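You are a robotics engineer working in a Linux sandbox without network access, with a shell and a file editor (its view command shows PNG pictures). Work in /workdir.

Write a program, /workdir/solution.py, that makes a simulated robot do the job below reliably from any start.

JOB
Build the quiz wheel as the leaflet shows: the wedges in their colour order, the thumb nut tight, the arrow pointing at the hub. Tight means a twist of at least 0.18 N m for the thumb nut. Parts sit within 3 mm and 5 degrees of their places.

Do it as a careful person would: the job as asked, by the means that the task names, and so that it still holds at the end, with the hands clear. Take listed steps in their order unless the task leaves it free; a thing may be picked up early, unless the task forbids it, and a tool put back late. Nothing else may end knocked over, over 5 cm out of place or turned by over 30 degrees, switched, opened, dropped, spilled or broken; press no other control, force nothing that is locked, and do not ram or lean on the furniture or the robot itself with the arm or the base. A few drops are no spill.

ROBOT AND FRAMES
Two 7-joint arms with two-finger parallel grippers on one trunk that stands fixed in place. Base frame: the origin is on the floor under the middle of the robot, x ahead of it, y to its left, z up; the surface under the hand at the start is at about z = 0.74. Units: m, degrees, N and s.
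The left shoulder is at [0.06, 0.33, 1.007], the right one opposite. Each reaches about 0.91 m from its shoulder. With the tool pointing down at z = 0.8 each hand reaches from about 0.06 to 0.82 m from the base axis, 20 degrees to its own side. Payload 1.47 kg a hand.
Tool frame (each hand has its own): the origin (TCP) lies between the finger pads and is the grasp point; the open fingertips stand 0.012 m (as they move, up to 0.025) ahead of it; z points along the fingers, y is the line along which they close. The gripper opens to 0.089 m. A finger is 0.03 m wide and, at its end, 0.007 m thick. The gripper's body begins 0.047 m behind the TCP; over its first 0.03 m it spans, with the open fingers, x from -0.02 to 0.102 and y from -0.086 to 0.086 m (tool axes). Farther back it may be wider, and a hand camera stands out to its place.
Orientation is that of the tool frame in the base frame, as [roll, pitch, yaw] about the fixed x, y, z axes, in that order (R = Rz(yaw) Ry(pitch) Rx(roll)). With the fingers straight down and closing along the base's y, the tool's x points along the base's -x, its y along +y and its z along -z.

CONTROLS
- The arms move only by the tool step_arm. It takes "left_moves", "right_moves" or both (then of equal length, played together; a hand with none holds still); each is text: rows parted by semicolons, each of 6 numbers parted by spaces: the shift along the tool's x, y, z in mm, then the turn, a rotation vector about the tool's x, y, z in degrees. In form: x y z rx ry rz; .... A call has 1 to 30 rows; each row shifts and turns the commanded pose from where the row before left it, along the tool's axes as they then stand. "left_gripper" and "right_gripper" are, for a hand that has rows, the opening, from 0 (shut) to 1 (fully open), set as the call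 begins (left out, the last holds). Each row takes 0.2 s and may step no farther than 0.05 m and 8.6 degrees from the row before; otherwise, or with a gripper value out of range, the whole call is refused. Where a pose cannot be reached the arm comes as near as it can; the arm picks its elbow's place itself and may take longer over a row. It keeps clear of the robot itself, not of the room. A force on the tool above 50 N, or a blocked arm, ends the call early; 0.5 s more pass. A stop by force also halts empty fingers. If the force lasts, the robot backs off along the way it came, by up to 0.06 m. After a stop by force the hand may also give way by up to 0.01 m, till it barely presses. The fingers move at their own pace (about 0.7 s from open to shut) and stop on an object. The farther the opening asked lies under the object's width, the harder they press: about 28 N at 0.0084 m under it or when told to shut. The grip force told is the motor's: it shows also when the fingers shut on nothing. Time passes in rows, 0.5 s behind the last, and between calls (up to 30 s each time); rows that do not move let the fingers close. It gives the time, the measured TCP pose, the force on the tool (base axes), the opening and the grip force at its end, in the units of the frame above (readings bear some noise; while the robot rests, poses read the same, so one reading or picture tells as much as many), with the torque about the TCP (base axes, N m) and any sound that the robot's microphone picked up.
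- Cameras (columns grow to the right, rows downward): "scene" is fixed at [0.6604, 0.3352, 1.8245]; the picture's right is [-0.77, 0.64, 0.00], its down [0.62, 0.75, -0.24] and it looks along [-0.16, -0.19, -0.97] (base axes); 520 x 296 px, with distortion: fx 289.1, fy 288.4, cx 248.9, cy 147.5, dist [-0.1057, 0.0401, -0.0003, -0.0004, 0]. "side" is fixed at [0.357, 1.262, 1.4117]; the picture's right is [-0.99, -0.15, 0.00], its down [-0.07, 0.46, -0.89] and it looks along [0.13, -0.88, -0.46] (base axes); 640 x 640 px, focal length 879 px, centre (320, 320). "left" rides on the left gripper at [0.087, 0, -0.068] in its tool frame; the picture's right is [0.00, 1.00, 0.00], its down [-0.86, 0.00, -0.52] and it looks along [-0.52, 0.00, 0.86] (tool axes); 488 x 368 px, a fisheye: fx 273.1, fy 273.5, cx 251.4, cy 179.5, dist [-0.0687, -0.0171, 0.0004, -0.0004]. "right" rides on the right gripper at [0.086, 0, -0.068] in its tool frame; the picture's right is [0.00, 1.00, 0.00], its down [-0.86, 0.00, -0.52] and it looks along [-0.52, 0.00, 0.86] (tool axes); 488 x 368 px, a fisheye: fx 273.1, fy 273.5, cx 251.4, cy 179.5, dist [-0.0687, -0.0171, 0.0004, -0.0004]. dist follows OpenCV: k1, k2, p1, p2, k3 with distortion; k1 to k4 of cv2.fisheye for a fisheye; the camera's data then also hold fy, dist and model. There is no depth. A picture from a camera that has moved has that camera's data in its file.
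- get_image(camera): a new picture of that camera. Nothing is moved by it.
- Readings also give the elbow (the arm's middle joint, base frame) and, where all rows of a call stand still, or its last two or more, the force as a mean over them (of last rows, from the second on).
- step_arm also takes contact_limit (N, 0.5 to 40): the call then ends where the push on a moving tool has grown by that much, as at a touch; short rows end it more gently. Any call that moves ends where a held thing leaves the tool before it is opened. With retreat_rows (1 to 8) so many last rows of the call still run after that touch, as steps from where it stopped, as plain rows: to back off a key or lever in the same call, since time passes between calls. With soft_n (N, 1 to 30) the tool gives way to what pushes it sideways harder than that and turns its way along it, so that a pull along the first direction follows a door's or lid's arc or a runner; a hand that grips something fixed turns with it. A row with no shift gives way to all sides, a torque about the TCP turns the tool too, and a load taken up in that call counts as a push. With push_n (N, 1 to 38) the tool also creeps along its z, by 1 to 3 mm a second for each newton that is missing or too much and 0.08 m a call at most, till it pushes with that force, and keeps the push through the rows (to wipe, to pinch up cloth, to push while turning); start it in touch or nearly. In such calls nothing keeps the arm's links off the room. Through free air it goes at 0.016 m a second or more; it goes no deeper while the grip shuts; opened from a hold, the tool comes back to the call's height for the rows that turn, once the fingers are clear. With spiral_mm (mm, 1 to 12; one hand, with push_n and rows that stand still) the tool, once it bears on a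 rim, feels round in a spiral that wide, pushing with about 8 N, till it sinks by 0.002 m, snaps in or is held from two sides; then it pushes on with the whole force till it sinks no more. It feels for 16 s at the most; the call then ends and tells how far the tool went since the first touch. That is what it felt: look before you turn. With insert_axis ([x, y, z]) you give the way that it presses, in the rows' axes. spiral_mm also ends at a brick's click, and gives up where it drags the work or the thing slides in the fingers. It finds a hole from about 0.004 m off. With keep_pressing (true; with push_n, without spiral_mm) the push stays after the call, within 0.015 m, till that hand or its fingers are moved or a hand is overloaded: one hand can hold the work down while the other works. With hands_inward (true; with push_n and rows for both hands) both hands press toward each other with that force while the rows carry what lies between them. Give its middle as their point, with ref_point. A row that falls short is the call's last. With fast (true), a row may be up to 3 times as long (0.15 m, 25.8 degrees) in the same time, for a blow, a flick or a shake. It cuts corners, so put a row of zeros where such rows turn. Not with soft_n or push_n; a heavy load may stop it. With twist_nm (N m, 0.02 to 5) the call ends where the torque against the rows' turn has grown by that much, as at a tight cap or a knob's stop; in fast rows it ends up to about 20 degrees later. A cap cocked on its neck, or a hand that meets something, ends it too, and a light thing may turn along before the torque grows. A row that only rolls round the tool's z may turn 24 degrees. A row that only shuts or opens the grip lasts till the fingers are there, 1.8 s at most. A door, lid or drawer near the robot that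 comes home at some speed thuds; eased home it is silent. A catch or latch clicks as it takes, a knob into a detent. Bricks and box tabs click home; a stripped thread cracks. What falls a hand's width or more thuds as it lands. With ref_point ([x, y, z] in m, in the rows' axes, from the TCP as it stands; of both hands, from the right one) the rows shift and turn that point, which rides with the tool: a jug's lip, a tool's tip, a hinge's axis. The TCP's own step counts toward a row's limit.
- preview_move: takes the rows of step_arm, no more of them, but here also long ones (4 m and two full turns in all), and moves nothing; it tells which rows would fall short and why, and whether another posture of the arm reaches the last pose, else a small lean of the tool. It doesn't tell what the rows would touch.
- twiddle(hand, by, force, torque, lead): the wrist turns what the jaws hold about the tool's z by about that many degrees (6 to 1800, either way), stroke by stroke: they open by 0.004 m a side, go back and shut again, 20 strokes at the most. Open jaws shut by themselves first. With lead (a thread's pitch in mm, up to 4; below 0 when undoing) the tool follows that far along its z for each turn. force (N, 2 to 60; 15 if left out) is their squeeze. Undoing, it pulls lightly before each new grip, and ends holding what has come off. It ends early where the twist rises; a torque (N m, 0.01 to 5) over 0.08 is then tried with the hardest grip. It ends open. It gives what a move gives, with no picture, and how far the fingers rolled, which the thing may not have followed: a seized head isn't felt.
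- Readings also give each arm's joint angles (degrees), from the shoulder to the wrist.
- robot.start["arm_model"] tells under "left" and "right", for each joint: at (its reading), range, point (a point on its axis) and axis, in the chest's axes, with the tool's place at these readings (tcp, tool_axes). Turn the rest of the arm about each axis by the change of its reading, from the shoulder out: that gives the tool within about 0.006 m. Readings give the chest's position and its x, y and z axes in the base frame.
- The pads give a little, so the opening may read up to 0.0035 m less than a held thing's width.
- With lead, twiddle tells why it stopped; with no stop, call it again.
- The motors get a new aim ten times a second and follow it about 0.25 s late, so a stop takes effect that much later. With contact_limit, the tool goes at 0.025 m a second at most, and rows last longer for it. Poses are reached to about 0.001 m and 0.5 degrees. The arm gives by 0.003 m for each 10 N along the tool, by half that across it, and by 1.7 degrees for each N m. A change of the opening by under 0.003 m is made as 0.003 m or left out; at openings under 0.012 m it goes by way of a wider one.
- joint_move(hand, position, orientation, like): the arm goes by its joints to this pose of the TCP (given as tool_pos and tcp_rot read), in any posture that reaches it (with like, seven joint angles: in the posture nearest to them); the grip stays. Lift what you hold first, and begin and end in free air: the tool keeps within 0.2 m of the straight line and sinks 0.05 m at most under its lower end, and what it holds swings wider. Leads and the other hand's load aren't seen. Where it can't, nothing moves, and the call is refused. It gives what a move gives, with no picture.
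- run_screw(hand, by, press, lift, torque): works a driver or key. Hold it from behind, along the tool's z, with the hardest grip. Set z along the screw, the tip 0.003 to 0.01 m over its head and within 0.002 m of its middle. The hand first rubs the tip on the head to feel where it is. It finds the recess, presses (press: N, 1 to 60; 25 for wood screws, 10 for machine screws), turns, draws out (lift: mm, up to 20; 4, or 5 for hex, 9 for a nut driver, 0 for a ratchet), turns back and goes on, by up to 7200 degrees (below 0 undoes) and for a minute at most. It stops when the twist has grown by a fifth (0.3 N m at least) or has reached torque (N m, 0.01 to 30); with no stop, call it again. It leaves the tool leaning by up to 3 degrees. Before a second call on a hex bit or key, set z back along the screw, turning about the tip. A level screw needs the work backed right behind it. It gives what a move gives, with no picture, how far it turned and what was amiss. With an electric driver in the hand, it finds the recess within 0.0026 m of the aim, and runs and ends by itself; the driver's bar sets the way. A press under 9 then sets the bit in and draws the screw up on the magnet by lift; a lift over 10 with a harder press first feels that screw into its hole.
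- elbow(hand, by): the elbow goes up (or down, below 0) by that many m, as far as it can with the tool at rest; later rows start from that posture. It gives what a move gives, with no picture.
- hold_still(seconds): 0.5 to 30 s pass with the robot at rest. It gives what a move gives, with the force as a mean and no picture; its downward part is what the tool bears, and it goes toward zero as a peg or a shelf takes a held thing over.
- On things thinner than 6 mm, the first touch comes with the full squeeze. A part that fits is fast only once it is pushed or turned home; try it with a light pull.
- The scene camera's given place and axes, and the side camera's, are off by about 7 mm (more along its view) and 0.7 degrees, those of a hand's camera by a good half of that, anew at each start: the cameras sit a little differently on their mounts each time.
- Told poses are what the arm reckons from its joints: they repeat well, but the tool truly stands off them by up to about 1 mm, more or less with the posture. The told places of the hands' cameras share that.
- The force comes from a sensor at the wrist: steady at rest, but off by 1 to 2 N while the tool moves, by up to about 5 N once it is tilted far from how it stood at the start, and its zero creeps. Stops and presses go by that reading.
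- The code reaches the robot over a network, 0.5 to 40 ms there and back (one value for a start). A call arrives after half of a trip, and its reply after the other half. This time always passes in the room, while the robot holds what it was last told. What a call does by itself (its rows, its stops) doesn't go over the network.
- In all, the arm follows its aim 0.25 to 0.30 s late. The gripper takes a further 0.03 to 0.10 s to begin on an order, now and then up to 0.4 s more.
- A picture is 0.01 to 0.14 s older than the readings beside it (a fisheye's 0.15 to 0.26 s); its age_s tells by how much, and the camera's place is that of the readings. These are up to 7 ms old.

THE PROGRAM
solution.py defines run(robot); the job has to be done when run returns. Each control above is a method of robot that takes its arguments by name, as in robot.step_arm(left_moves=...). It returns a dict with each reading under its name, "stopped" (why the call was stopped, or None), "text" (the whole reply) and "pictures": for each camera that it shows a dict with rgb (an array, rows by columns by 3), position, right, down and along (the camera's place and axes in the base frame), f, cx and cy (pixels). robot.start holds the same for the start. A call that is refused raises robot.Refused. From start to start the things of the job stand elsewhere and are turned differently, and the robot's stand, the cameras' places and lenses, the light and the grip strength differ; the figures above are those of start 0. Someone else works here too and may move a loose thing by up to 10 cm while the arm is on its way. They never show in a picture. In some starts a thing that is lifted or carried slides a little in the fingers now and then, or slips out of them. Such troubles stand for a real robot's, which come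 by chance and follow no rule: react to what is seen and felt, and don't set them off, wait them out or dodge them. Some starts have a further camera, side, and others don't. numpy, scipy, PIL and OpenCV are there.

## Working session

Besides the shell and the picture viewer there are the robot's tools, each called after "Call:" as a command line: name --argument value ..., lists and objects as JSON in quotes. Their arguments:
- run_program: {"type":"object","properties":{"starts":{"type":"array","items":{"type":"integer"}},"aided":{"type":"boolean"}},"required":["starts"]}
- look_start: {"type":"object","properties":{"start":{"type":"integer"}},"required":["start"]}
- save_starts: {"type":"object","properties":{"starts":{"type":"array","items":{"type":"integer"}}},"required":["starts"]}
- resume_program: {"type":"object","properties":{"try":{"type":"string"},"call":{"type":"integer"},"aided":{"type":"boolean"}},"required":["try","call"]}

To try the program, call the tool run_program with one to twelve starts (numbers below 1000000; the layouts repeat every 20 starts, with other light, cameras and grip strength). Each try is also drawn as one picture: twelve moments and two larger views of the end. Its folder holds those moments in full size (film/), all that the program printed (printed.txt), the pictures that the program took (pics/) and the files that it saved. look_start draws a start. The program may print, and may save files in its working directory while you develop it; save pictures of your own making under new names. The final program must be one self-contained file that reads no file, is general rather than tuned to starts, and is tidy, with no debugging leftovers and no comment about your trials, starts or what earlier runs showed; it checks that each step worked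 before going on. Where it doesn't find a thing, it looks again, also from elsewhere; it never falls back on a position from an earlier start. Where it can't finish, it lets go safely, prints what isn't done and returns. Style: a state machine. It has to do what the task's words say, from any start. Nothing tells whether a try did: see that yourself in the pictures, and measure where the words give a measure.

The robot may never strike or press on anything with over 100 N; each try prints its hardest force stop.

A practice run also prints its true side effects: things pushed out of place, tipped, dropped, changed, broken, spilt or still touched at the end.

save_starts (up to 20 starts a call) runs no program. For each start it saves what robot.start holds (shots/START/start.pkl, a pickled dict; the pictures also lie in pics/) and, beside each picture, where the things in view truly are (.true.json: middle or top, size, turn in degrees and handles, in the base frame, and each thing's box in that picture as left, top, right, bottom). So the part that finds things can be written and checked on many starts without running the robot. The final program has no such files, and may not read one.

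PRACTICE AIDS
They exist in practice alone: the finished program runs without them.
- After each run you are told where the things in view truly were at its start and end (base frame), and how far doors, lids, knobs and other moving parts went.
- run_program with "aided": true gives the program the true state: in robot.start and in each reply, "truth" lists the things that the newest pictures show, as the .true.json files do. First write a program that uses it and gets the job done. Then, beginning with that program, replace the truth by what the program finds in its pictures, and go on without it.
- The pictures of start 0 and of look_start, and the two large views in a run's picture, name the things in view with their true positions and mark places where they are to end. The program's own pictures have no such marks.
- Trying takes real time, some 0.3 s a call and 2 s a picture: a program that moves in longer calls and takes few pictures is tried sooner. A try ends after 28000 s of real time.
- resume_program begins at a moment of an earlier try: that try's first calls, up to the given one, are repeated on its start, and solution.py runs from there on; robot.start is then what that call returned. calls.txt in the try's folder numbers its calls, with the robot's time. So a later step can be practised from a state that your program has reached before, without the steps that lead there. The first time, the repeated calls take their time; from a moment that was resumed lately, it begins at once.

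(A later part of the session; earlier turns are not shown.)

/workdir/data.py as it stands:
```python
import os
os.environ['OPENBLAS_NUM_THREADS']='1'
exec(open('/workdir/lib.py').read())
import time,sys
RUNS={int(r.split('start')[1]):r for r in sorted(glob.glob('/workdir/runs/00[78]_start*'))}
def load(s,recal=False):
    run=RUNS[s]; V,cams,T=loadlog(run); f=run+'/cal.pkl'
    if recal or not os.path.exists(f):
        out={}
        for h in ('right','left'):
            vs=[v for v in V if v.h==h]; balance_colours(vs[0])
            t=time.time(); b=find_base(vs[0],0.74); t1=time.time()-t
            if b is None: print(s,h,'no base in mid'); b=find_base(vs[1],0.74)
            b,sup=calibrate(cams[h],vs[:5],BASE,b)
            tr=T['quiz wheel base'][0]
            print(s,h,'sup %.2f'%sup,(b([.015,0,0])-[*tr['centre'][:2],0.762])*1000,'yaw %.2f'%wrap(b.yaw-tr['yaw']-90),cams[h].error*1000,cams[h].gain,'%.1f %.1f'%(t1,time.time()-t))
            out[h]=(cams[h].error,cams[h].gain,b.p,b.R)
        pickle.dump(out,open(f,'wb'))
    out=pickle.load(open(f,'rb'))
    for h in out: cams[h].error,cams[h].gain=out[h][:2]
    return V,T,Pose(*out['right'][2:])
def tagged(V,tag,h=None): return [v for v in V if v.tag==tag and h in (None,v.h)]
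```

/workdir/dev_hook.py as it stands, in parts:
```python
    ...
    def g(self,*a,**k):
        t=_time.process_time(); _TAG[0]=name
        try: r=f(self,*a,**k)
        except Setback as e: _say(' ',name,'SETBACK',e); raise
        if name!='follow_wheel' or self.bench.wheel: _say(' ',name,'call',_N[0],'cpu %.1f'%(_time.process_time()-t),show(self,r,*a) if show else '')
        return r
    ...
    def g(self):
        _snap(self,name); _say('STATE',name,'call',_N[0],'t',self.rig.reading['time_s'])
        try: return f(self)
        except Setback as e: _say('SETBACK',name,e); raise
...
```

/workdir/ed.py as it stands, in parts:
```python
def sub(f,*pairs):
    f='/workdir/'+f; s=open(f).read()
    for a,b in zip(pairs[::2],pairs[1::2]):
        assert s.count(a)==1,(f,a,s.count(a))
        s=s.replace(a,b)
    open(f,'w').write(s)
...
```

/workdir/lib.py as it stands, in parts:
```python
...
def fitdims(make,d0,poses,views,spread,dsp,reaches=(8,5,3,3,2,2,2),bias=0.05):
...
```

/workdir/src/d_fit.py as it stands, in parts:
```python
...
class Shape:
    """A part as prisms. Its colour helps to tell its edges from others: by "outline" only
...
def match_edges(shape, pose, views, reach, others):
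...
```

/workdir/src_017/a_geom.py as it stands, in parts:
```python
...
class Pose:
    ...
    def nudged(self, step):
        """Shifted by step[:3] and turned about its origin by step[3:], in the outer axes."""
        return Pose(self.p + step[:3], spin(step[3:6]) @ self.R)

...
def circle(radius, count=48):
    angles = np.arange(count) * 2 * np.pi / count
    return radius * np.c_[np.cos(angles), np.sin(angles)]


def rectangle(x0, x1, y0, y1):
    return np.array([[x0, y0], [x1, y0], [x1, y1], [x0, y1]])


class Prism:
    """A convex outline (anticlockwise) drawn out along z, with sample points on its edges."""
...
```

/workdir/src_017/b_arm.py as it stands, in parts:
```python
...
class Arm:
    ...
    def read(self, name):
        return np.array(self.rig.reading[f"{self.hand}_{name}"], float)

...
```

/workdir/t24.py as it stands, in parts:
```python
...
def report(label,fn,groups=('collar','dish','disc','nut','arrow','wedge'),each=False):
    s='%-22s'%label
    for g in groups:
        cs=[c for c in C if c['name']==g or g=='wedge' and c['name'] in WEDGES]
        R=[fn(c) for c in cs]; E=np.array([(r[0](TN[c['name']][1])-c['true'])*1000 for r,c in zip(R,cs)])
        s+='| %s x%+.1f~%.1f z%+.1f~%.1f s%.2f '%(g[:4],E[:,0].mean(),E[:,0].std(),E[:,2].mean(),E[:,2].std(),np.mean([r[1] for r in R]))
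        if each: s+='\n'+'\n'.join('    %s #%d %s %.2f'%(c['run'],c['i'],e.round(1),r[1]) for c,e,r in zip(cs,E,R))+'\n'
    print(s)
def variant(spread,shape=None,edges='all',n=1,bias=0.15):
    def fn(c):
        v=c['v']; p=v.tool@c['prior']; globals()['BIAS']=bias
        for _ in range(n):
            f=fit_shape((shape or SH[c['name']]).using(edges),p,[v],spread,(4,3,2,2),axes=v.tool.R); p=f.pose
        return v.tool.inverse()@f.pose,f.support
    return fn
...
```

```bash
cd /workdir; cat src/j_job.py; cat dev_hook.py dev_run.py
```

```text
# ---------------------------------------------------------------- the job

class State(enum.Enum):
    SURVEY = "find the base and the parts"
    COLLAR = "put the collar on the axle"
    DISH = "put the dish on the axle"
    WEDGES = "lay the wedges in their colour order"
    DISC = "put the hub disc on"
    NUT = "start the thumb nut on its thread"
    TIGHTEN = "tighten the thumb nut"
    ARROW = "stand the arrow in its socket"
    CHECK = "check the finished wheel"
    DONE = "done"


TRIES = 6                       # for each step
MOST_STEPS = 70                 # tries included
THREAD_PITCH = 1.25             # mm
REGRIP_COST = 12
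TIGHT = 0.28                    # N m
# A wedge's way in: how far out and up from its place, and how far its nose dips.
WEDGE_PATH = ((0.007, 0.016, 5), (0.007, 0.0075, 5), (0, 0.0075, 5), (0, 0.002, 0), (0, -0.003, 0))
NUT_SEAT = SHOULDER_HEIGHT + DISC_HEIGHT
ARROW_PLACE = Pose([SOCKET_DISTANCE, 0, -SOCKET_DEPTH], turn(Z, 180))


def on_axle(height):
    """The places of a round part on the axle, at every turn."""
    return [Pose(height * Z, turn(Z, yaw)) for yaw in range(0, 360, 20)]


class Job(Worker):
    """The leaflet's steps. Each does its work, checks it and gives the next state."""

    def survey(self):
        bench = self.bench
        bench.bases.clear()
        for arm in (self.left, self.right):
            arm.swing_to(self.rest_pose(arm))
        for arm in (self.right, self.left):
            self.rest(self.other(arm))
            self.learn_base(arm)
            if arm is self.right:
                bench.middle = bench.bases[arm](np.r_[BASE_OUTLINE.mean(0), -BASE_HEIGHT])
            self.overlook(self.search_spots(arm.side)[0],
                          [part for part in self.parts.values() if part.is_wedge == (arm is self.left)])
            if bench.board:
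                bench.middle[:2] = np.clip(bench.middle[:2], bench.board.p[:2] + [-0.04, 0.26],
                                           bench.board.p[:2] + [0.03, 0.32])
        return State.COLLAR

    def mount(self, name, seat, height, rim):
        """Slide a part down the axle, then press on it and feel that it is at its height."""
        part = self.parts[name]
        arm = self.fetch_for(part, on_axle(seat))
        self.insert(arm, on_axle(seat), STUD_HEIGHT, rim)
        self.let_go(arm)
        self.bench.built[part] = Pose(seat * Z)
        self.look_at_base(arm)
        if abs(self.feel_top(arm, (seat + height) * Z, 0.019, 8)) > 0.003:
            del self.bench.built[part]
            raise Setback(f"the {name} is not seated")

    def collar(self):
        self.mount("collar", 0, COLLAR_HEIGHT, SHOULDER_HEIGHT)
        return State.DISH

    def dish(self):
        self.mount("dish", COLLAR_HEIGHT, HUB_HEIGHT, SHOULDER_HEIGHT)
        return State.WEDGES

    def wedges(self):
        """Lay one wedge: nose first over the rim, in toward the hub, then level and down."""
        bench = self.bench
        number = next((k for k in range(len(WEDGE_ORDER)) if k not in bench.wheel), None)
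        if number is None:
            return State.DISC
        part, slot = self.parts[f"{WEDGE_ORDER[number]} wedge"], bench.slot(number)
        arm = self.fetch_for(part, [slot])
        self.hover(arm, slot, 0.02)
        path = [self.tool_for(arm, slot @ Pose([out, 0, up], turn(Y, -dip))) for out, up, dip in WEDGE_PATH]
        arm.settle(path[0])
        off = arm.aim.p - path[0].p
        arm.feel(*[pose.shifted(off) for pose in path[1:]], step=0.0012)
        self.check_hold(arm)
        place = self.held_place(arm)
        if place.p[2] > slot.p[2] + 0.0025:
            raise Setback(f"the {part.name} does not go into the dish")
        arm.go(arm.aim.shifted(0.001 * Z))
        self.let_go(arm, 0.035)
        bench.wheel[number] = slot
        views = [arm.look(), self.look_at_base(arm)]
        if number not in bench.wheel:
            raise Setback(f"the {part.name} is not in its place")
        place = bench.wheel.pop(number)
        fit = fit_shape(part.shape.using("top"), bench.bases[arm] @ place, views,
                        [0.002, 0.002, 0.002, 4, 4, 3], (5, 3, 2, 2), bench.assembly(arm))
        if fit.pose.p[2] > bench.bases[arm](place.p)[2] + 0.003 or fit.pose.tilt > 3.5:
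            bench.loose[part].insert(0, fit.pose)
            raise Setback(f"the {part.name} does not lie flat in the dish")
        bench.wheel[number] = place
        return State.WEDGES

    def disc(self):
        self.mount("disc", SHOULDER_HEIGHT, DISC_HEIGHT, STUD_HEIGHT)
        return State.NUT

    def roll_nut(self, arm, degrees, rows, **options):
        """Turn the hand about the axle, the way that tightens."""
        axis = arm.tool.inverse()(self.bench.bases[arm](STUD_HEIGHT * Z))
        stopped = arm.step([f"0 0 0 0 0 {degrees / rows:.3f}"] * rows,
                           ref_point=(axis * [1, 1, 0]).tolist(), **options)
        arm.resync()
        return stopped

    def nut(self):
        """Set the nut on the stud and turn it under a light push, till a light pull finds it caught."""
        part = self.parts["nut"]
        arm = self.fetch_for(part, on_axle(STUD_HEIGHT))
        place = self.aim_at(arm, on_axle(STUD_HEIGHT), STUD_HEIGHT)
        for shift in (0, 0.0015, -0.0015):
            arm.settle(self.tool_for(arm, place, 0.004) @ Pose(shift * X))
            arm.feel(arm.aim.shifted(-0.01 * Z), force=3, step=0.001)
            self.press_down(arm, 4)
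            self.roll_nut(arm, 120, 15, push_n=4)
            self.check_hold(arm)
            arm.go(arm.aim.shifted(0.0012 * Z))
            if arm.feel(arm.aim.shifted(0.005 * Z), force=3.5, step=0.001):
                self.let_go(arm)
                self.bench.built[part] = Pose((STUD_HEIGHT - 0.002) * Z)
                return State.TIGHTEN
        raise Setback("the nut does not catch the thread")

    def tighten(self):
        """Run the nut down, try its twist with the hardest grip, and feel that it is at its height."""
        part, arm = self.parts["nut"], self.arm_at_base()
        self.look_at_base(arm)
        top = (NUT_SEAT + NUT_HEIGHT) * Z
        rise = self.feel_top(arm, top, 0.019, 3)
        if rise < -0.004:
            del self.bench.built[part]
            return State.NUT
        spot, grip = self.bench.bases[arm](NUT_SEAT * Z + rise * Z), part.grips[0]
        tool = Pose(spot + (0.007 + finger_tip(grip.width)) * Z, hand_axes(arm.bearing(spot)))
        arm.go(arm.aim.shifted(0.006 * Z))
        arm.set_opening(grip.opening)
        arm.settle(tool.shifted(0.016 * Z))
        arm.feel(arm.aim.shifted(-0.016 * Z))
        for _ in range(3):
            if self.rig.call("twiddle", hand=arm.hand, by=1440, lead=THREAD_PITCH, torque=TIGHT):
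                break
        arm.resync()
        arm.set_opening(0)
        tight = "torque" in self.roll_nut(arm, 20, 8, twist_nm=TIGHT - 0.02)
        arm.set_opening(grip.opening)
        arm.go(arm.aim.shifted(0.02 * Z))
        if not tight:
            raise Setback("the nut is not tight yet")
        self.look_at_base(arm)
        if self.feel_top(arm, top, 0.019, 3) > 0.003:
            raise Setback("the nut is tight before it is down on the hub disc")
        self.bench.built[part] = Pose(NUT_SEAT * Z)
        return State.ARROW

    def arrow(self):
        """The arrow goes in held by its head; one that lies is taken by its post and passed."""
        part = self.parts["arrow"]
        heads = {arm: {grip: self.placing(arm, grip, grip.in_hand, [ARROW_PLACE])[1]
                       for grip in part.grips if grip.kind == "head"} for arm in self.held}
        seconds = {self.other(arm): sorted(((grip.cost + cost, grip) for grip, cost in costs.items()),
                                           key=lambda pair: pair[0])[:4] for arm, costs in heads.items()}

        def sequel(arm, grip):
            if grip.kind == "post":
                return min(self.passing(arm, grip, grip.in_hand, seconds[arm])[1], REGRIP_COST)
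            return min(heads[arm].get(grip, np.inf), REGRIP_COST)

        arm = self.fetch(part, sequel)
        if sequel(arm, self.held[arm].grip) == REGRIP_COST:
            self.set_down(arm)
            raise Setback("the arrow had to be moved before it can be gripped well")
        if self.held[arm].grip.kind == "post":
            arm = self.pass_over(arm, seconds[arm])
        self.insert(arm, [ARROW_PLACE], 0, 0)
        self.press_down(arm, 15)
        self.let_go(arm)
        self.bench.built[part] = ARROW_PLACE
        self.look_at_base(arm)
        self.feel_top(arm, ARROW_PLACE(ARROW_HEIGHT * Z), 0, 25)
        return State.CHECK

    def check(self):
        """Look the finished wheel over, and go back to a step whose part is out of place."""
        part, arm = self.parts["arrow"], self.arm_at_base()
        self.look_at_base(arm)
        if len(self.bench.wheel) < len(WEDGE_ORDER):
            return State.WEDGES
        place = self.bench.bases[arm] @ ARROW_PLACE
        views = self.look_twice(arm, place(HEAD_BOTTOM * Z), NEAR, 50 * arm.side)
        others = [thing for thing in self.bench.assembly(arm) if thing[0] is not ARROW]
        fit = fit_shape(ARROW, place, views, loose(0.003, 4), others=others)
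        if fit.support < 0.6 or place.gap(fit.pose)[0] > 0.005 or place.gap(fit.pose)[1] > 6:
            del self.bench.built[part]
            self.bench.loose[part].insert(0, fit.pose)
            return State.ARROW
        return State.DONE

    def recover(self, setbacks):
        """Get the hands up and look at the base afresh. A part that keeps failing is laid down
        for a new grip."""
        for arm in self.held:
            arm.resync()
            arm.go(self.raised(arm, arm.aim))
        for arm, held in self.held.items():
            if held and setbacks % 3 == 0:
                self.set_down(arm)
        if len(self.bench.bases) == 2:
            arm = self.right if self.held[self.left] else self.left
            self.rest(self.other(arm))
            self.look_at_base(arm)

    def withdraw(self):
        """Lay down what the hands still hold, and take them clear of the work."""
        for arm in self.held:
            try:
                arm.resync()
                if self.held[arm]:
                    self.set_down(arm)
                self.rest(arm)
            except Setback as setback:
                print(f"The {arm.hand} hand could not withdraw: {setback}.")

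    def work(self, state=State.SURVEY):
        setbacks = 0
        for _ in range(MOST_STEPS):
            if state is State.DONE or setbacks == TRIES:
                break
            try:
                if setbacks:
                    self.recover(setbacks)
                state, setbacks = getattr(self, state.name.lower())(), 0
            except Setback as setback:
                setbacks += 1
                print(f"Setback while trying to {state.value}: {setback}.")
        self.withdraw()
        undone = list(State)[list(State).index(state):-1]
        print("Not done: " + "; ".join(step.value for step in undone) if undone else "The wheel is built.")


def run(robot):
    Job(robot).work()


import pickle as _pk, time as _time, traceback as _tb
np.set_printoptions(precision=2,suppress=True,linewidth=200)
_VERB=0; _LOG=[]; _TAG=['']; _TXT=[]; _N=[0]
def _say(*a): _TXT.append(' '.join(str(x) for x in a))
def _mm(p): return np.round(np.array(p)*1000,1)
def _ps(p): return '%s yaw %.1f tilt %.1f'%(_mm(p.p),p.yaw,p.tilt) if p is not None else None
def _dev_look(self):
    self.rig.call("hold_still", seconds=0.5)
    r=self.rig.robot.get_image(camera=self.hand); _N[0]+=1
    _LOG.append((_TAG[0],self.hand,r,{k:v for k,v in self.rig.reading.items() if k not in('text','truth')},self.camera.error.copy(),self.camera.gain.copy()))
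    v=View(r["pictures"][self.hand], self.camera, self.tool, self.width); v.index=len(_LOG)-1
    _say('   look #%d'%v.index,self.hand)
    return v
Arm.look=_dev_look
_call=Rig.call
def _dev_call(self,control,**a):
    s=_call(self,control,**a); _N[0]+=1; r=self.reading
    special=s or control not in('step_arm','hold_still') or any(k in a for k in('push_n','twist_nm')) or a.get('contact_limit',6)!=6
    if special:
        h=a.get('hand') or ('left' if 'left_moves' in a else 'right')
        _say('   call',_N[0],control,h,{k:v for k,v in a.items() if not k.endswith('moves') and k not in('insert_axis','like','position','orientation','hand')},'->',s.replace('the force on the tool changed by as much as was asked','touch').split('; the commanded')[0].replace('stopped in ','').replace(' hand)',')'),_mm(r[h+'_tool_pos']),'F',r[h+'_force'],'T',r[h+'_ft_torque'],'w',r[h+'_grip_width'],'t',r['time_s'])
        extra=[l for l in r['text'].split('\n') if l and not l.startswith(('left_','right_','left joints','right joints','chest','time_s','truth','stopped'))]
        if extra and (control=='twiddle' or 'push_n' in a or s): _say('      text:',' / '.join(extra)[:400])
    return s
Rig.call=_dev_call
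_fit=fit_shape
_SH0={id(BASE):'base',id(COLLAR):'collar',id(DISC):'disc',id(NUT):'nut',id(DISH):'dish',id(ARROW):'arrow',**{id(v):k for k,v in WEDGES.items()}}
_FITS=[]
_SH={id(s.prisms):_SH0[id(s)] for s in (BASE,COLLAR,DISC,NUT,DISH,ARROW,*WEDGES.values())}
def _nm(s): return _SH.get(id(s.prisms)) if isinstance(s,Shape) else 'group%d'%len(s.members)
def fit_shape(shape,guess,views,*a,**k):
    f=_fit(shape,guess,views,*a,**k)
    import sys as _s
    who=_s._getframe(1).f_code.co_name
    if not who.startswith(('find_','<')) and not (who=='measure_held' and len(a)<2):
        d=guess.inverse()@f.pose
        if who=='fit_built': who=_s._getframe(2).f_code.co_name
        if who not in('follow_wheel','review') or f.support<0.75: _say('   fit',who,_nm(shape),'sup %.2f n%d'%(f.support,f.count),'moved',_mm(f.pose.p-guess.p),np.degrees(spin_of(f.pose.R@guess.R.T)).round(1))
        for m,p in shape.members: _FITS.append((who,_SH.get(id(m.prisms)),[v.index for v in views],(guess@p).p,(guess@p).R,(f.pose@p).p,(f.pose@p).R,m.edges))
    return f
def _wrap(cls,name,show=None):
    f=getattr(cls,name)
    def g(self,*a,**k):
        t=_time.process_time(); _TAG[0]=name
        try: r=f(self,*a,**k)
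        except Setback as e: _say(' ',name,'SETBACK',e); raise
        if name!='follow_wheel' or self.bench.wheel: _say(' ',name,'call',_N[0],'cpu %.1f'%(_time.process_time()-t),show(self,r,*a) if show else '')
        return r
    setattr(cls,name,g)
_wrap(Observer,'learn_base',lambda s,r,a:(a.hand,_ps(s.bench.bases[a])))
_wrap(Observer,'overlook',lambda s,r,spot,parts,*a:(_mm(spot).round(),_ps(s.bench.board),{p.name:[_mm(x.p).round() for x in s.bench.loose[p]] for p in parts}))
_wrap(Observer,'look_closely',lambda s,r,p,*a:(p.name,r and _ps(r[1])))
_wrap(Worker,'plan_grip',lambda s,g,a,p,pose,q:(g.kind,'cost %.1f lean %.0f roll %.0f open %.0f'%(g.cost,180-(pose@g.tool).tilt,a.roll(pose@g.tool),g.opening*1000)))
_wrap(Worker,'take',lambda s,r,a,p,pose,g,*x:(p.name,a.width,_mm(s.held[a].pose.p-g.in_hand.p)))
def _hp(s,r,a,v):
    h=s.held[a]; n=h.grip.in_hand; _FITS.append(('held',_SH[id(h.part.shape.prisms)],[v.index],(v.tool@n).p,(v.tool@n).R,(v.tool@h.pose).p,(v.tool@h.pose).R,'all'))
    return _mm(h.pose.p-n.p),'mir',_mm(h.mirage),np.degrees(spin_of(h.pose.R@n.R.T)).round(1),a.width
_wrap(Worker,'measure_held',_hp)
_wrap(Observer,'follow_wheel',lambda s,r,*a:{k:'%.1f/%.1f'%(wrap(heading(p(0.02*X))-45*(k+1)),wrap(p.yaw-heading(p.p))) for k,p in sorted(s.bench.wheel.items())})
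_wrap(Worker,'feel_top',lambda s,r,*a:_mm(r))
_lg=Worker.let_go
def _let_go(self,arm,*a):
    _say('  let_go',self.held[arm].part.name,_ps(self.held_place(arm)),'F',arm.read('force'),'call',_N[0]); _lg(self,arm,*a)
Worker.let_go=_let_go
_SNAP={}
def _pp(p): return None if p is None else (p.p.tolist(),p.R.tolist())
def _snap(j,state):
    b=j.bench
    _SNAP[_N[0]]=dict(state=state,table=float(b.table),middle=None if b.middle is None else b.middle.tolist(),board=_pp(b.board),bases={a.hand:_pp(p) for a,p in b.bases.items()},loose={k.name:[_pp(p) for p in v] for k,v in b.loose.items()},built=[(k.name,_pp(p)) for k,p in b.built.items()]+[(k,_pp(p)) for k,p in b.wheel.items()],
      arms={a.hand:(a.camera.error.tolist(),a.camera.gain.tolist(),_pp(a.aim),h and (h.part.name,h.part.grips.index(h.grip),_pp(h.pose),_pp(h.origin),h.mirage.tolist())) for a,h in j.held.items()},start={k:v for k,v in _START[0].items() if k in('arm_model','chest position','chest axes')},n=_N[0])
_START=[None]
def _restore(robot,s):
    for k,v in s['start'].items(): robot.start[k]=v
    _START[0]=robot.start; j=Job(robot); b=j.bench; P=lambda q:q and Pose(*q); _N[0]=s['n']
    b.table=s['table']; b.middle=np.array(s['middle']); b.board=P(s['board']); b.bases={getattr(j,h):P(p) for h,p in s['bases'].items()}
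    b.loose={j.parts[k]:[P(p) for p in v] for k,v in s['loose'].items()}; b.built={j.parts[k]:P(p) for k,p in s['built'] if k in('collar','dish','disc','nut','arrow')}; b.wheel={(k if isinstance(k,int) else i-2):P(p) for i,(k,p) in enumerate(s['built']) if k not in('collar','dish','disc','nut','arrow')}
    for h,(e,g,aim,held) in s['arms'].items():
        a=getattr(j,h); a.camera.error=np.array(e); a.camera.gain=np.array(g); a.aim=P(aim); a.samples=3
        if held:
            p=j.parts[held[0]]; j.held[a]=Held(p,p.grips[held[1]],P(held[3])); j.held[a].pose=P(held[2]); j.held[a].mirage=np.array(held[4])
    return j
def _state(name):
    f=getattr(Job,name.lower())
    def g(self):
        _snap(self,name); _say('STATE',name,'call',_N[0],'t',self.rig.reading['time_s'])
        try: return f(self)
        except Setback as e: _say('SETBACK',name,e); raise
    setattr(Job,name.lower(),g)
for _s in State:
    if _s is not State.DONE: _state(_s.name)
def _dump():
    _pk.dump(_LOG,open('log.pkl','wb')); _pk.dump(_FITS,open('fits.pkl','wb')); _pk.dump(_SNAP,open('snap.pkl','wb')); open('trace.txt','w').write('\n'.join(_TXT)+'\n')


def run(robot):
    _START[0]=robot.start
    try:
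        Job(robot).work()
    except Exception as e:
        _say(_tb.format_exc()); print(repr(e))
    finally:
        _dump()
```

```bash
cd /workdir; cat t24.py; echo ------; cat t26.py; echo ------; cat lib.py; echo -----; cat t23.py; echo ----; cat ed.py sm.py
```

```text
# in-hand fit variants against truth
exec(open('data.py').read())
TN={'disc':('hub disc',[0,0,.0045]),'collar':('bearing collar',[0,0,.006]),'nut':('thumb nut',[0,0,.008]),'dish':('wheel dish',[0,0,.015]),'arrow':('arrow pointer',[.017,0,.037])}
for c in WEDGES: TN[c]=(c+' wedge',[.0085,0,.013])
SH={'collar':COLLAR,'disc':DISC,'nut':NUT,'dish':DISH,'arrow':ARROW,**WEDGES}
def cases(prefs=('017',)):
    f='/tmp/held_%s.pkl'%'_'.join(prefs)
    if os.path.exists(f): return pickle.load(open(f,'rb'))
    out=[]
    for run in sorted(r for p in prefs for r in glob.glob('runs/%s*'%p)):
        V,_,_=loadlog(run); F=pickle.load(open(run+'/fits.pkl','rb'))
        for n,g in enumerate(F):
            if g[0]=='take': take=g; first=None
            if g[0]!='held': continue
            v=V[g[2][0]]; nom=v.tool.inverse()@Pose(g[3],g[4])
            if first is None:
                first=v; off=(v.tool.inverse()@Pose(take[5],take[6])@nom.inverse()).p; prior=nom.shifted(off*[1,0,g[1] not in WEDGES])
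            b=[h for h in F[n:n+4] if h[0]=='follow_base' and h[1]=='base' and h[2]==g[2]]
            t=sorted([t for t in v.truth if t['name']==TN[g[1]][0]],key=lambda t:np.linalg.norm(t['centre']-g[5]))
            if not b or not t: continue
            tb=[t for t in v.truth if t['name']=='quiz wheel base'][0]; be=Pose(b[0][5],b[0][6])([.015,0,0])-[*tb['centre'][:2],.762]
            pk=lambda v:(v.raw.astype(np.uint8),v.told.p,v.told.R,v.focal,v.centre,v.dist,v.tool.p,v.tool.R,*v.more,v.fingers[0].corners[:,1].max())
            out.append(dict(run=run[5:],i=g[2][0],name=g[1],view=pk(v),first=pk(first),nom=(nom.p,nom.R),prior=(prior.p,prior.R),true=v.tool.inverse()(t[0]['centre']+be),tilt=t[0]['tilt'],base=(b[0][5],b[0][6])))
    pickle.dump(out,open(f,'wb')); return out
def mk(d):
    v=View.__new__(View); v.raw=d[0].astype(np.float32); v.told=Pose(d[1],d[2]); v.focal,v.centre,v.dist=d[3:6]; v.tool=Pose(d[6],d[7]); v.camera=Camera(); v.camera.error,v.camera.gain=d[8:10]; v.fingers=finger_blocks(2*(0.0005-d[10])); v.maps={}; return v
C=cases(tuple(os.environ.get('P','017').split(',')))
for c in C: c['v']=mk(c['view']); c['prior']=Pose(*c['prior']); c['nom']=Pose(*c['nom'])
def report(label,fn,groups=('collar','dish','disc','nut','arrow','wedge'),each=False):
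    s='%-22s'%label
    for g in groups:
        cs=[c for c in C if c['name']==g or g=='wedge' and c['name'] in WEDGES]
        R=[fn(c) for c in cs]; E=np.array([(r[0](TN[c['name']][1])-c['true'])*1000 for r,c in zip(R,cs)])
        s+='| %s x%+.1f~%.1f z%+.1f~%.1f s%.2f '%(g[:4],E[:,0].mean(),E[:,0].std(),E[:,2].mean(),E[:,2].std(),np.mean([r[1] for r in R]))
        if each: s+='\n'+'\n'.join('    %s #%d %s %.2f'%(c['run'],c['i'],e.round(1),r[1]) for c,e,r in zip(cs,E,R))+'\n'
    print(s)
def variant(spread,shape=None,edges='all',n=1,bias=0.15):
    def fn(c):
        v=c['v']; p=v.tool@c['prior']; globals()['BIAS']=bias
        for _ in range(n):
            f=fit_shape((shape or SH[c['name']]).using(edges),p,[v],spread,(4,3,2,2),axes=v.tool.R); p=f.pose
        return v.tool.inverse()@f.pose,f.support
    return fn
if __name__=='__main__':
    report('nominal',lambda c:(c['nom'],0)); report('prior',lambda c:(c['prior'],0))
    report('free',variant([.005,.0005,.005,1,2,3]))
    report('free, no tilt',variant([.005,.0005,.005,.1,.1,3]))
    report('free top',variant([.005,.0005,.005,1,2,3],edges='top'))
    report('free outline',variant([.005,.0005,.005,1,2,3],edges='outline'))
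    report('x tight',variant([.0002,.0005,.003,1,2,3]))
    report('x tight, tilt tight',variant([.0002,.0005,.003,.5,.5,3]))
------
__name__='x'; exec(open('t24.py').read())
def go(name,make,d0,dsp):
    cs=[c for c in C if c['name']==name]; poses=[]
    for c in cs:
        p,_=variant([.005,.0005,.005,1,2,3])(c); e=c['true']-p(TN[name][1]); ray=unit(p(TN[name][1])-CAMERA_PLACE)
        poses.append(c['v'].tool@p.shifted(ray*(e@ray)))
    print(name,fitdims(make,np.array(d0)/1000,poses,[[c['v']] for c in cs],[.0004]*3+[2,2,2],np.array(dsp)/1000,reaches=(3,3,2,2,2)))
go('collar',lambda d:Shape([Prism(circle(d[0],40),0.006-d[2]/2,0.006+d[2]/2),Prism(circle(d[1],20),0,0.006+d[2]/2,hole=True)],'pale','all'),[15,7.5,12],[1,1,.3])
go('nut',lambda d:Shape([Prism(circle(d[0],40),d[2],0.016),Prism(circle(d[1],16),0,0.016,hole=True)],'orange','all'),[15.6,4.3,4],[1,1,1])
go('disc',lambda d:Shape([Prism(circle(d[0],40),0,0.009),Prism(circle(d[1],20),0,0.009,hole=True)],'steel','all'),[22.9,4.6],[1,1])
go('arrow',lambda d:Shape([Prism(rectangle(-d[0],d[0],-d[0],d[0]),0,d[1]),Prism(np.array([[-d[2],-d[3]],[d[4],-d[3]],[d[5],0],[d[4],d[3]],[-d[2],d[3]]]),d[1],.074)],'orange','all'),[6,62,8,14,6,42],[.5,1,1,.2,1,1])
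------
import pickle, json, glob, os
for f in sorted(glob.glob('/workdir/src/[a-g]_*.py')): exec(compile(open(f).read(),f,'exec'))
np.set_printoptions(precision=2,suppress=True,linewidth=170)
def rpose(r,h): return Pose(r[h+'_tool_pos'],Rotation.from_euler('xyz',r[h+'_tcp_rot'],degrees=True).as_matrix())
def white(v):
    im=v.raw; mx=im.max(2); mn=im.min(2); m=(mx>90)&(mx<250)&(mn>0.75*mx)
    return 1/np.median(im[m]/im[m].mean(1,keepdims=True),0)
def loadlog(run):
    L=pickle.load(open(run+'/log.pkl','rb')); cams={'left':Camera(),'right':Camera()}; V=[]; T={}
    for tag,h,r,rr,*more in L:
        v=View(r['pictures'][h],cams[h],rpose(rr,h),rr[h+'_grip_width']); v.tag=tag; v.h=h; v.more=more; v.truth=r.get("truth",[])
        if not hasattr(cams[h],'set'): cams[h].gain=white(v); cams[h].set=1
        V.append(v)
        for t in r.get('truth',[]): T.setdefault(t['name'],{})[tuple(t['centre'])]=t
    return V,cams,{k:list(v.values()) for k,v in T.items()}
def draw(v,things,z=2,box=None,reach=3,others=()):
    im=cv2.resize(v.raw[:,:,::-1].astype(np.uint8),None,fx=z,fy=z,interpolation=cv2.INTER_CUBIC); P=[]
    for shape,pose in things:
        pts,px,n=shape.contour(pose,v,list(others)+[t for t in things if t[1] is not pose and t[0].prisms is not shape.prisms])
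        if not len(pts): continue
        o,w=find_edges(v,shape,px,n,reach); P.append(px)
        for a,b,c in zip(px,px+o[:,None]*n,w):
            f=lambda q:tuple(int(round(x)) for x in ((q+0.5)*z-0.5)*8)
            cv2.circle(im,f(a),6,(0,255,0) if c>0.5 else (0,0,255),-1,cv2.LINE_AA,3)
            if c>0.5: cv2.line(im,f(a),f(b),(255,0,255),1,cv2.LINE_AA,3)
    if box:
        c=(np.vstack(P).min(0)+np.vstack(P).max(0))/2 if P else v.centre
        im=cv2.getRectSubPix(im,(box*z,box*z),tuple(float(round(x)) for x in c*z))
    return im
def sheet(ims,n,name='v/a.png'):
    ims=list(ims)
    while len(ims)%n: ims.append(ims[0]*0)
    cv2.imwrite(name,np.vstack([np.hstack(ims[i:i+n]) for i in range(0,len(ims),n)]))
def fitdims(make,d0,poses,views,spread,dsp,reaches=(8,5,3,3,2,2,2),bias=0.05):
    "joint fit of dims (mm) and poses; make(d,i)"
    from scipy.spatial import cKDTree
    nd=len(d0); n=len(poses); x=np.r_[np.zeros(6*n),np.array(d0)/1000,0]; prior=x.copy()
    sp=np.r_[list(np.r_[spread[:3],np.radians(spread[3:])])*n,np.ones(nd)*dsp/1000,bias]
    for reach in reaches:
        M=[];D=[]
        for i,g in enumerate(poses):
            sh=make(x[6*n:-1],i); ms=match_edges(sh,g.nudged(x[6*i:6*i+6]),views,reach,())
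            allp=lambda s:np.vstack([np.c_[p.points,p.faces+100*k] for k,p in enumerate(s.prisms)])
            A=allp(sh); tg=np.vstack([p.tangents for p in sh.prisms]); J=[]
            for e in np.eye(nd):
                B=allp(make(x[6*n:-1]+e*1e-5,i)); dd=B[cKDTree(B).query(A)[1],:3]-A[:,:3]; J.append((dd-tg*(dd*tg).sum(1)[:,None])/1e-5)
            J=np.stack(J,2); tr=cKDTree(A[:,:3])
            M+=[(i,m,J[tr.query(m[1])[1]]) for m in ms]
        dc=x[6*n:-1].copy()
        res=lambda v:np.concatenate([((m[0].project(poses[i].nudged(v[6*i:6*i+6])(m[1]+J@(v[6*n:-1]-dc)))-m[2])*m[3]).sum(1)+v[-1] for i,m,J in M])
        w=np.concatenate([m[4] for i,m,J in M]); x=solve(res,w,x,prior,sp,reach/2)
    r=res(x); print('dims',x[6*n:-1]*1000,'bias',round(x[-1],2),'sup',(w*(abs(r)<1)).mean().round(2),'mad',np.median(abs(r)).round(2))
    return x[6*n:-1],[g.nudged(x[6*i:6*i+6]) for i,g in enumerate(poses)]
-----
# errors of in-hand and base estimates against truth (tool axes / world)
exec(open('data.py').read())
TN={'disc':('hub disc',[0,0,.0045]),'collar':('bearing collar',[0,0,.006]),'nut':('thumb nut',[0,0,.008]),'dish':('wheel dish',[0,0,.015]),'arrow':('arrow pointer',[.017,0,.037])}
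for c in WEDGES: TN[c]=(c+' wedge',[.0085,0,.013])
for run in sorted(glob.glob('runs/%s*'%sys.argv[1]),key=lambda r:int(r.split('start')[1])):
    V,_,_=loadlog(run); F=pickle.load(open(run+'/fits.pkl','rb')); print(run)
    for n,f in enumerate(F):
        if f[0]=='held' and f[1] in TN and (len(sys.argv)<3 or f[1] in sys.argv[2:]):
            v=V[f[2][0]]; t=[t for t in v.truth if t['name']==TN[f[1]][0]]
            if not t: continue
            t.sort(key=lambda t:np.linalg.norm(t['centre']-f[5]))
            c=np.array(t[0]['centre']); nom=Pose(f[3],f[4])(TN[f[1]][1]); est=Pose(f[5],f[6])(TN[f[1]][1])
            b=[g for g in F[n:n+4] if g[0]=='follow_base' and g[1]=='base' and g[2]==f[2]]
            s=''
            if b:
                tb=[t for t in v.truth if t['name']=='quiz wheel base'][0]; be=Pose(b[0][5],b[0][6])([.015,0,0])-[*tb['centre'][:2],.762]
                s='base err(tool) %s  REL %s'%((be@v.tool.R*1000).round(1),(((est-c)-be)@v.tool.R*1000).round(1))
            if os.environ.get('MIN') and max(np.abs((nom-c)).max(),np.abs(est-c).max())<float(os.environ['MIN'])/1000: continue
            print('  #%d %-6s %s nom-true %s est-true %s tilt %.0f/%d'%(f[2][0],f[1],v.h[0],((nom-c)@v.tool.R*1000).round(1),((est-c)@v.tool.R*1000).round(1),Pose(f[5],f[6]).tilt,t[0]['tilt']),s)
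----
def sub(f,*pairs):
    f='/workdir/'+f; s=open(f).read()
    for a,b in zip(pairs[::2],pairs[1::2]):
        assert s.count(a)==1,(f,a,s.count(a))
        s=s.replace(a,b)
    open(f,'w').write(s)
def between(f,a,b,new):
    f='/workdir/'+f; s=open(f).read(); i=s.index(a); j=s.index(b,i) if b else len(s)
    open(f,'w').write(s[:i]+new+s[j:])
# sm.py RUNPREFIX : short summary of traces
import sys,glob,re
for run in sorted(glob.glob('runs/%s*'%sys.argv[1]),key=lambda r:int(r.split('start')[1])):
    try: L=open(run+'/trace.txt').read().replace('array','').replace('np.float64','').split('\n')
    except: continue
    out=[]; st=''; ov=0; lc=0
    for l in L:
        if l.startswith('STATE'): st=l.split()[1][:3]
        elif l.startswith('SETBACK'): out.append('!%s:%s'%(st,' '.join(l.split()[2:])[:46]))
        elif 'spiral_mm' in l: out.append('spiral@'+st)
        elif l.startswith('  feel_top'): out.append('%s%s'%(st,l.split()[-1]))
        elif 'fit check' in l: out.append('chk '+' '.join(l.split()[3:]).replace('moved ',''))
        elif "'contact_limit': 3.5" in l: out.append('pull:'+('Y' if 'touch' in l else 'N'))
        elif 'twist_nm' in l: out.append('T'+re.search(r'T \[.*?, .*?, (.*?)\]',l).group(1))
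        elif 'fingers rolled' in l: out.append('r'+re.search(r'rolled: (-?\d+)',l).group(1))
        elif l.startswith('  overlook'): ov+=1
        elif l.startswith('  look_closely') and 'None' in l: lc+=1
        elif 'Traceback' in l: out.append('CRASH')
        elif l.startswith('  measure_held'):
            m=re.findall(r'\[(.*?)\]',l); v=[float(x) for x in m[0].split(',')]; a=[float(x) for x in m[2].split(',')]
            if max(map(abs,v))>3 or max(map(abs,a))>5: out.append('slid@%s%s%s'%(st,v,a))
        elif 'fit measure_held' in l and float(l.split()[4])<0.55 and int(l.split()[5][1:])>45: out.append('lo@%s%s'%(l.split()[2],l.split()[4]))
    print(run[5:],'ov%d lc%d'%(ov,lc),' '.join(out)[:900])
```

```bash
cd /workdir; python3 - <<'E'
from ed import *
sub('lib.py',"ms=match_edges(sh,g.nudged(x[6*i:6*i+6]),views,reach,())","ms=match_edges(sh,g.nudged(x[6*i:6*i+6]),views[i] if isinstance(views[0],list) else views,reach,())")
sub('t26.py',"fitdims(make,np.array(d0)/1000,poses,[[c['v']] for c in cs],[.0004]*3+[2,2,2],np.array(dsp)/1000,reaches=(3,3,2,2,2)))","fitdims(lambda d,i:make(d),d0,poses,[[c['v']] for c in cs],[.0002]*3+[2,2,2],np.array(dsp),reaches=(3,3,2,2,2))[0]*1000)")
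s=open('t26.py').read().replace("Prism(circle(d[0],40),0.006-d[2]/2","Prism(circle(d[0],40),0.006-d[2]/2")
E
time python3 t26.py
```

```text
dims [14.62  8.31 12.01] bias -0.0 sup 0.79 mad 0.28
collar [14.62  8.31 12.01]
dims [15.07  4.36  4.01] bias -0.0 sup 0.78 mad 0.34
nut [15.07  4.36  4.01]
dims [22.56  5.02] bias -0.01 sup 0.83 mad 0.37
disc [22.56  5.02]
dims [ 6.06 62.45  6.78 13.53  6.61 41.38] bias -0.03 sup 0.83 mad 0.33
arrow [ 6.06 62.45  6.78 13.53  6.61 41.38]
real	0m13.969s
user	0m13.041s
sys	0m0.985s
```

```bash
cd /workdir; cat > t27.py <<'E'
__name__='x'; exec(open('t24.py').read())
def S(d,name):
    d=np.array(d)/1000
    if name=='collar': return Shape([Prism(circle(d[0],40),0,0.012),Prism(circle(d[1],20),0,0.012,hole=True)],'pale','all')
    if name=='disc': return Shape([Prism(circle(d[0],40),0,0.009),Prism(circle(d[1],20),0,0.009,hole=True)],'steel','all')
    if name=='nut': return Shape([Prism(circle(d[0],40),0.004,0.016),Prism(circle(d[1],16),0,0.016,hole=True)],'orange','all')
    return Shape([Prism(rectangle(-d[0],d[0],-d[0],d[0]),0,d[1]),Prism(np.array([[-d[2],-d[3]],[d[4],-d[3]],[d[5],0],[d[4],d[3]],[-d[2],d[3]]]),d[1],.074)],'orange','all')
for name,ds in dict(collar=[[15,7.2],[14.7,8],[14.6,8.3]],disc=[[22.9,4.6],[22.6,5]],nut=[[15.7,4],[15.3,4.3],[15.07,4.36]],arrow=[[6,62,8,14,6,42],[6,62.4,6.8,13.5,6.6,41.4]]).items():
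    for d in ds:
        for lab,sp in (('free',[.005,.0005,.005,1,2,3]),('mid',[.001,.0005,.001,1,2,3]),('xt',[.0003,.0005,.002,1,2,3])):
            report('%s %s'%(d,lab),variant(sp,S(d,name)),(name,))
    report('prior',lambda c:(c['prior'],0),(name,))
E
python3 t27.py
```

```text
[15, 7.2] free        | coll x-2.3~0.7 z+2.2~0.6 s0.74 
[15, 7.2] mid         | coll x-1.1~0.7 z+0.8~0.5 s0.71 
[15, 7.2] xt          | coll x-0.2~0.8 z-0.0~0.4 s0.67 
[14.7, 8] free        | coll x-0.5~0.6 z+0.1~0.5 s0.79 
[14.7, 8] mid         | coll x-0.5~0.6 z+0.1~0.5 s0.79 
[14.7, 8] xt          | coll x-0.1~0.6 z-0.3~0.5 s0.80 
[14.6, 8.3] free      | coll x-0.2~0.6 z-0.2~0.5 s0.79 
[14.6, 8.3] mid       | coll x-0.3~0.5 z-0.1~0.4 s0.79 
[14.6, 8.3] xt        | coll x-0.0~0.6 z-0.3~0.5 s0.79 
prior                 | coll x+0.1~0.6 z+0.6~0.5 s0.00 
[22.9, 4.6] free      | disc x-0.9~0.4 z+1.1~0.5 s0.81 
[22.9, 4.6] mid       | disc x-0.6~0.4 z+0.8~0.4 s0.81 
[22.9, 4.6] xt        | disc x-0.3~0.6 z+0.5~0.4 s0.81 
[22.6, 5] free        | disc x-0.1~0.5 z+0.2~0.4 s0.85 
[22.6, 5] mid         | disc x-0.2~0.5 z+0.3~0.4 s0.84 
[22.6, 5] xt          | disc x-0.1~0.6 z+0.3~0.3 s0.83 
prior                 | disc x-0.2~0.6 z+0.7~0.7 s0.00 
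[15.7, 4] free        | nut x-2.3~0.9 z+2.1~0.6 s0.79 
[15.7, 4] mid         | nut x-1.5~0.8 z+1.3~0.5 s0.78 
[15.7, 4] xt          | nut x-0.7~0.8 z+0.5~0.3 s0.75 
[15.3, 4.3] free      | nut x-0.9~0.9 z+0.8~0.5 s0.80 
[15.3, 4.3] mid       | nut x-0.9~0.8 z+0.8~0.4 s0.80 
[15.3, 4.3] xt        | nut x-0.5~0.8 z+0.4~0.3 s0.80 
[15.07, 4.36] free    | nut x-0.1~0.9 z-0.1~0.4 s0.79 
[15.07, 4.36] mid     | nut x-0.5~0.8 z+0.4~0.4 s0.79 
[15.07, 4.36] xt      | nut x-0.3~0.8 z+0.2~0.3 s0.79 
prior                 | nut x-0.4~0.7 z+1.4~1.0 s0.00 
[6, 62, 8, 14, 6, 42] free| arro x-1.9~0.7 z+1.6~0.9 s0.83 
[6, 62, 8, 14, 6, 42] mid| arro x-1.8~1.0 z+1.4~1.0 s0.82 
[6, 62, 8, 14, 6, 42] xt| arro x-1.5~1.4 z+1.2~1.1 s0.79 
[6, 62.4, 6.8, 13.5, 6.6, 41.4] free| arro x+0.2~0.6 z-0.4~1.1 s0.84 
[6, 62.4, 6.8, 13.5, 6.6, 41.4] mid| arro x-0.5~1.0 z-0.0~1.1 s0.83 
[6, 62.4, 6.8, 13.5, 6.6, 41.4] xt| arro x-0.3~1.3 z-0.2~1.3 s0.81 
prior                 | arro x-1.1~0.9 z+1.1~1.0 s0.00 
```

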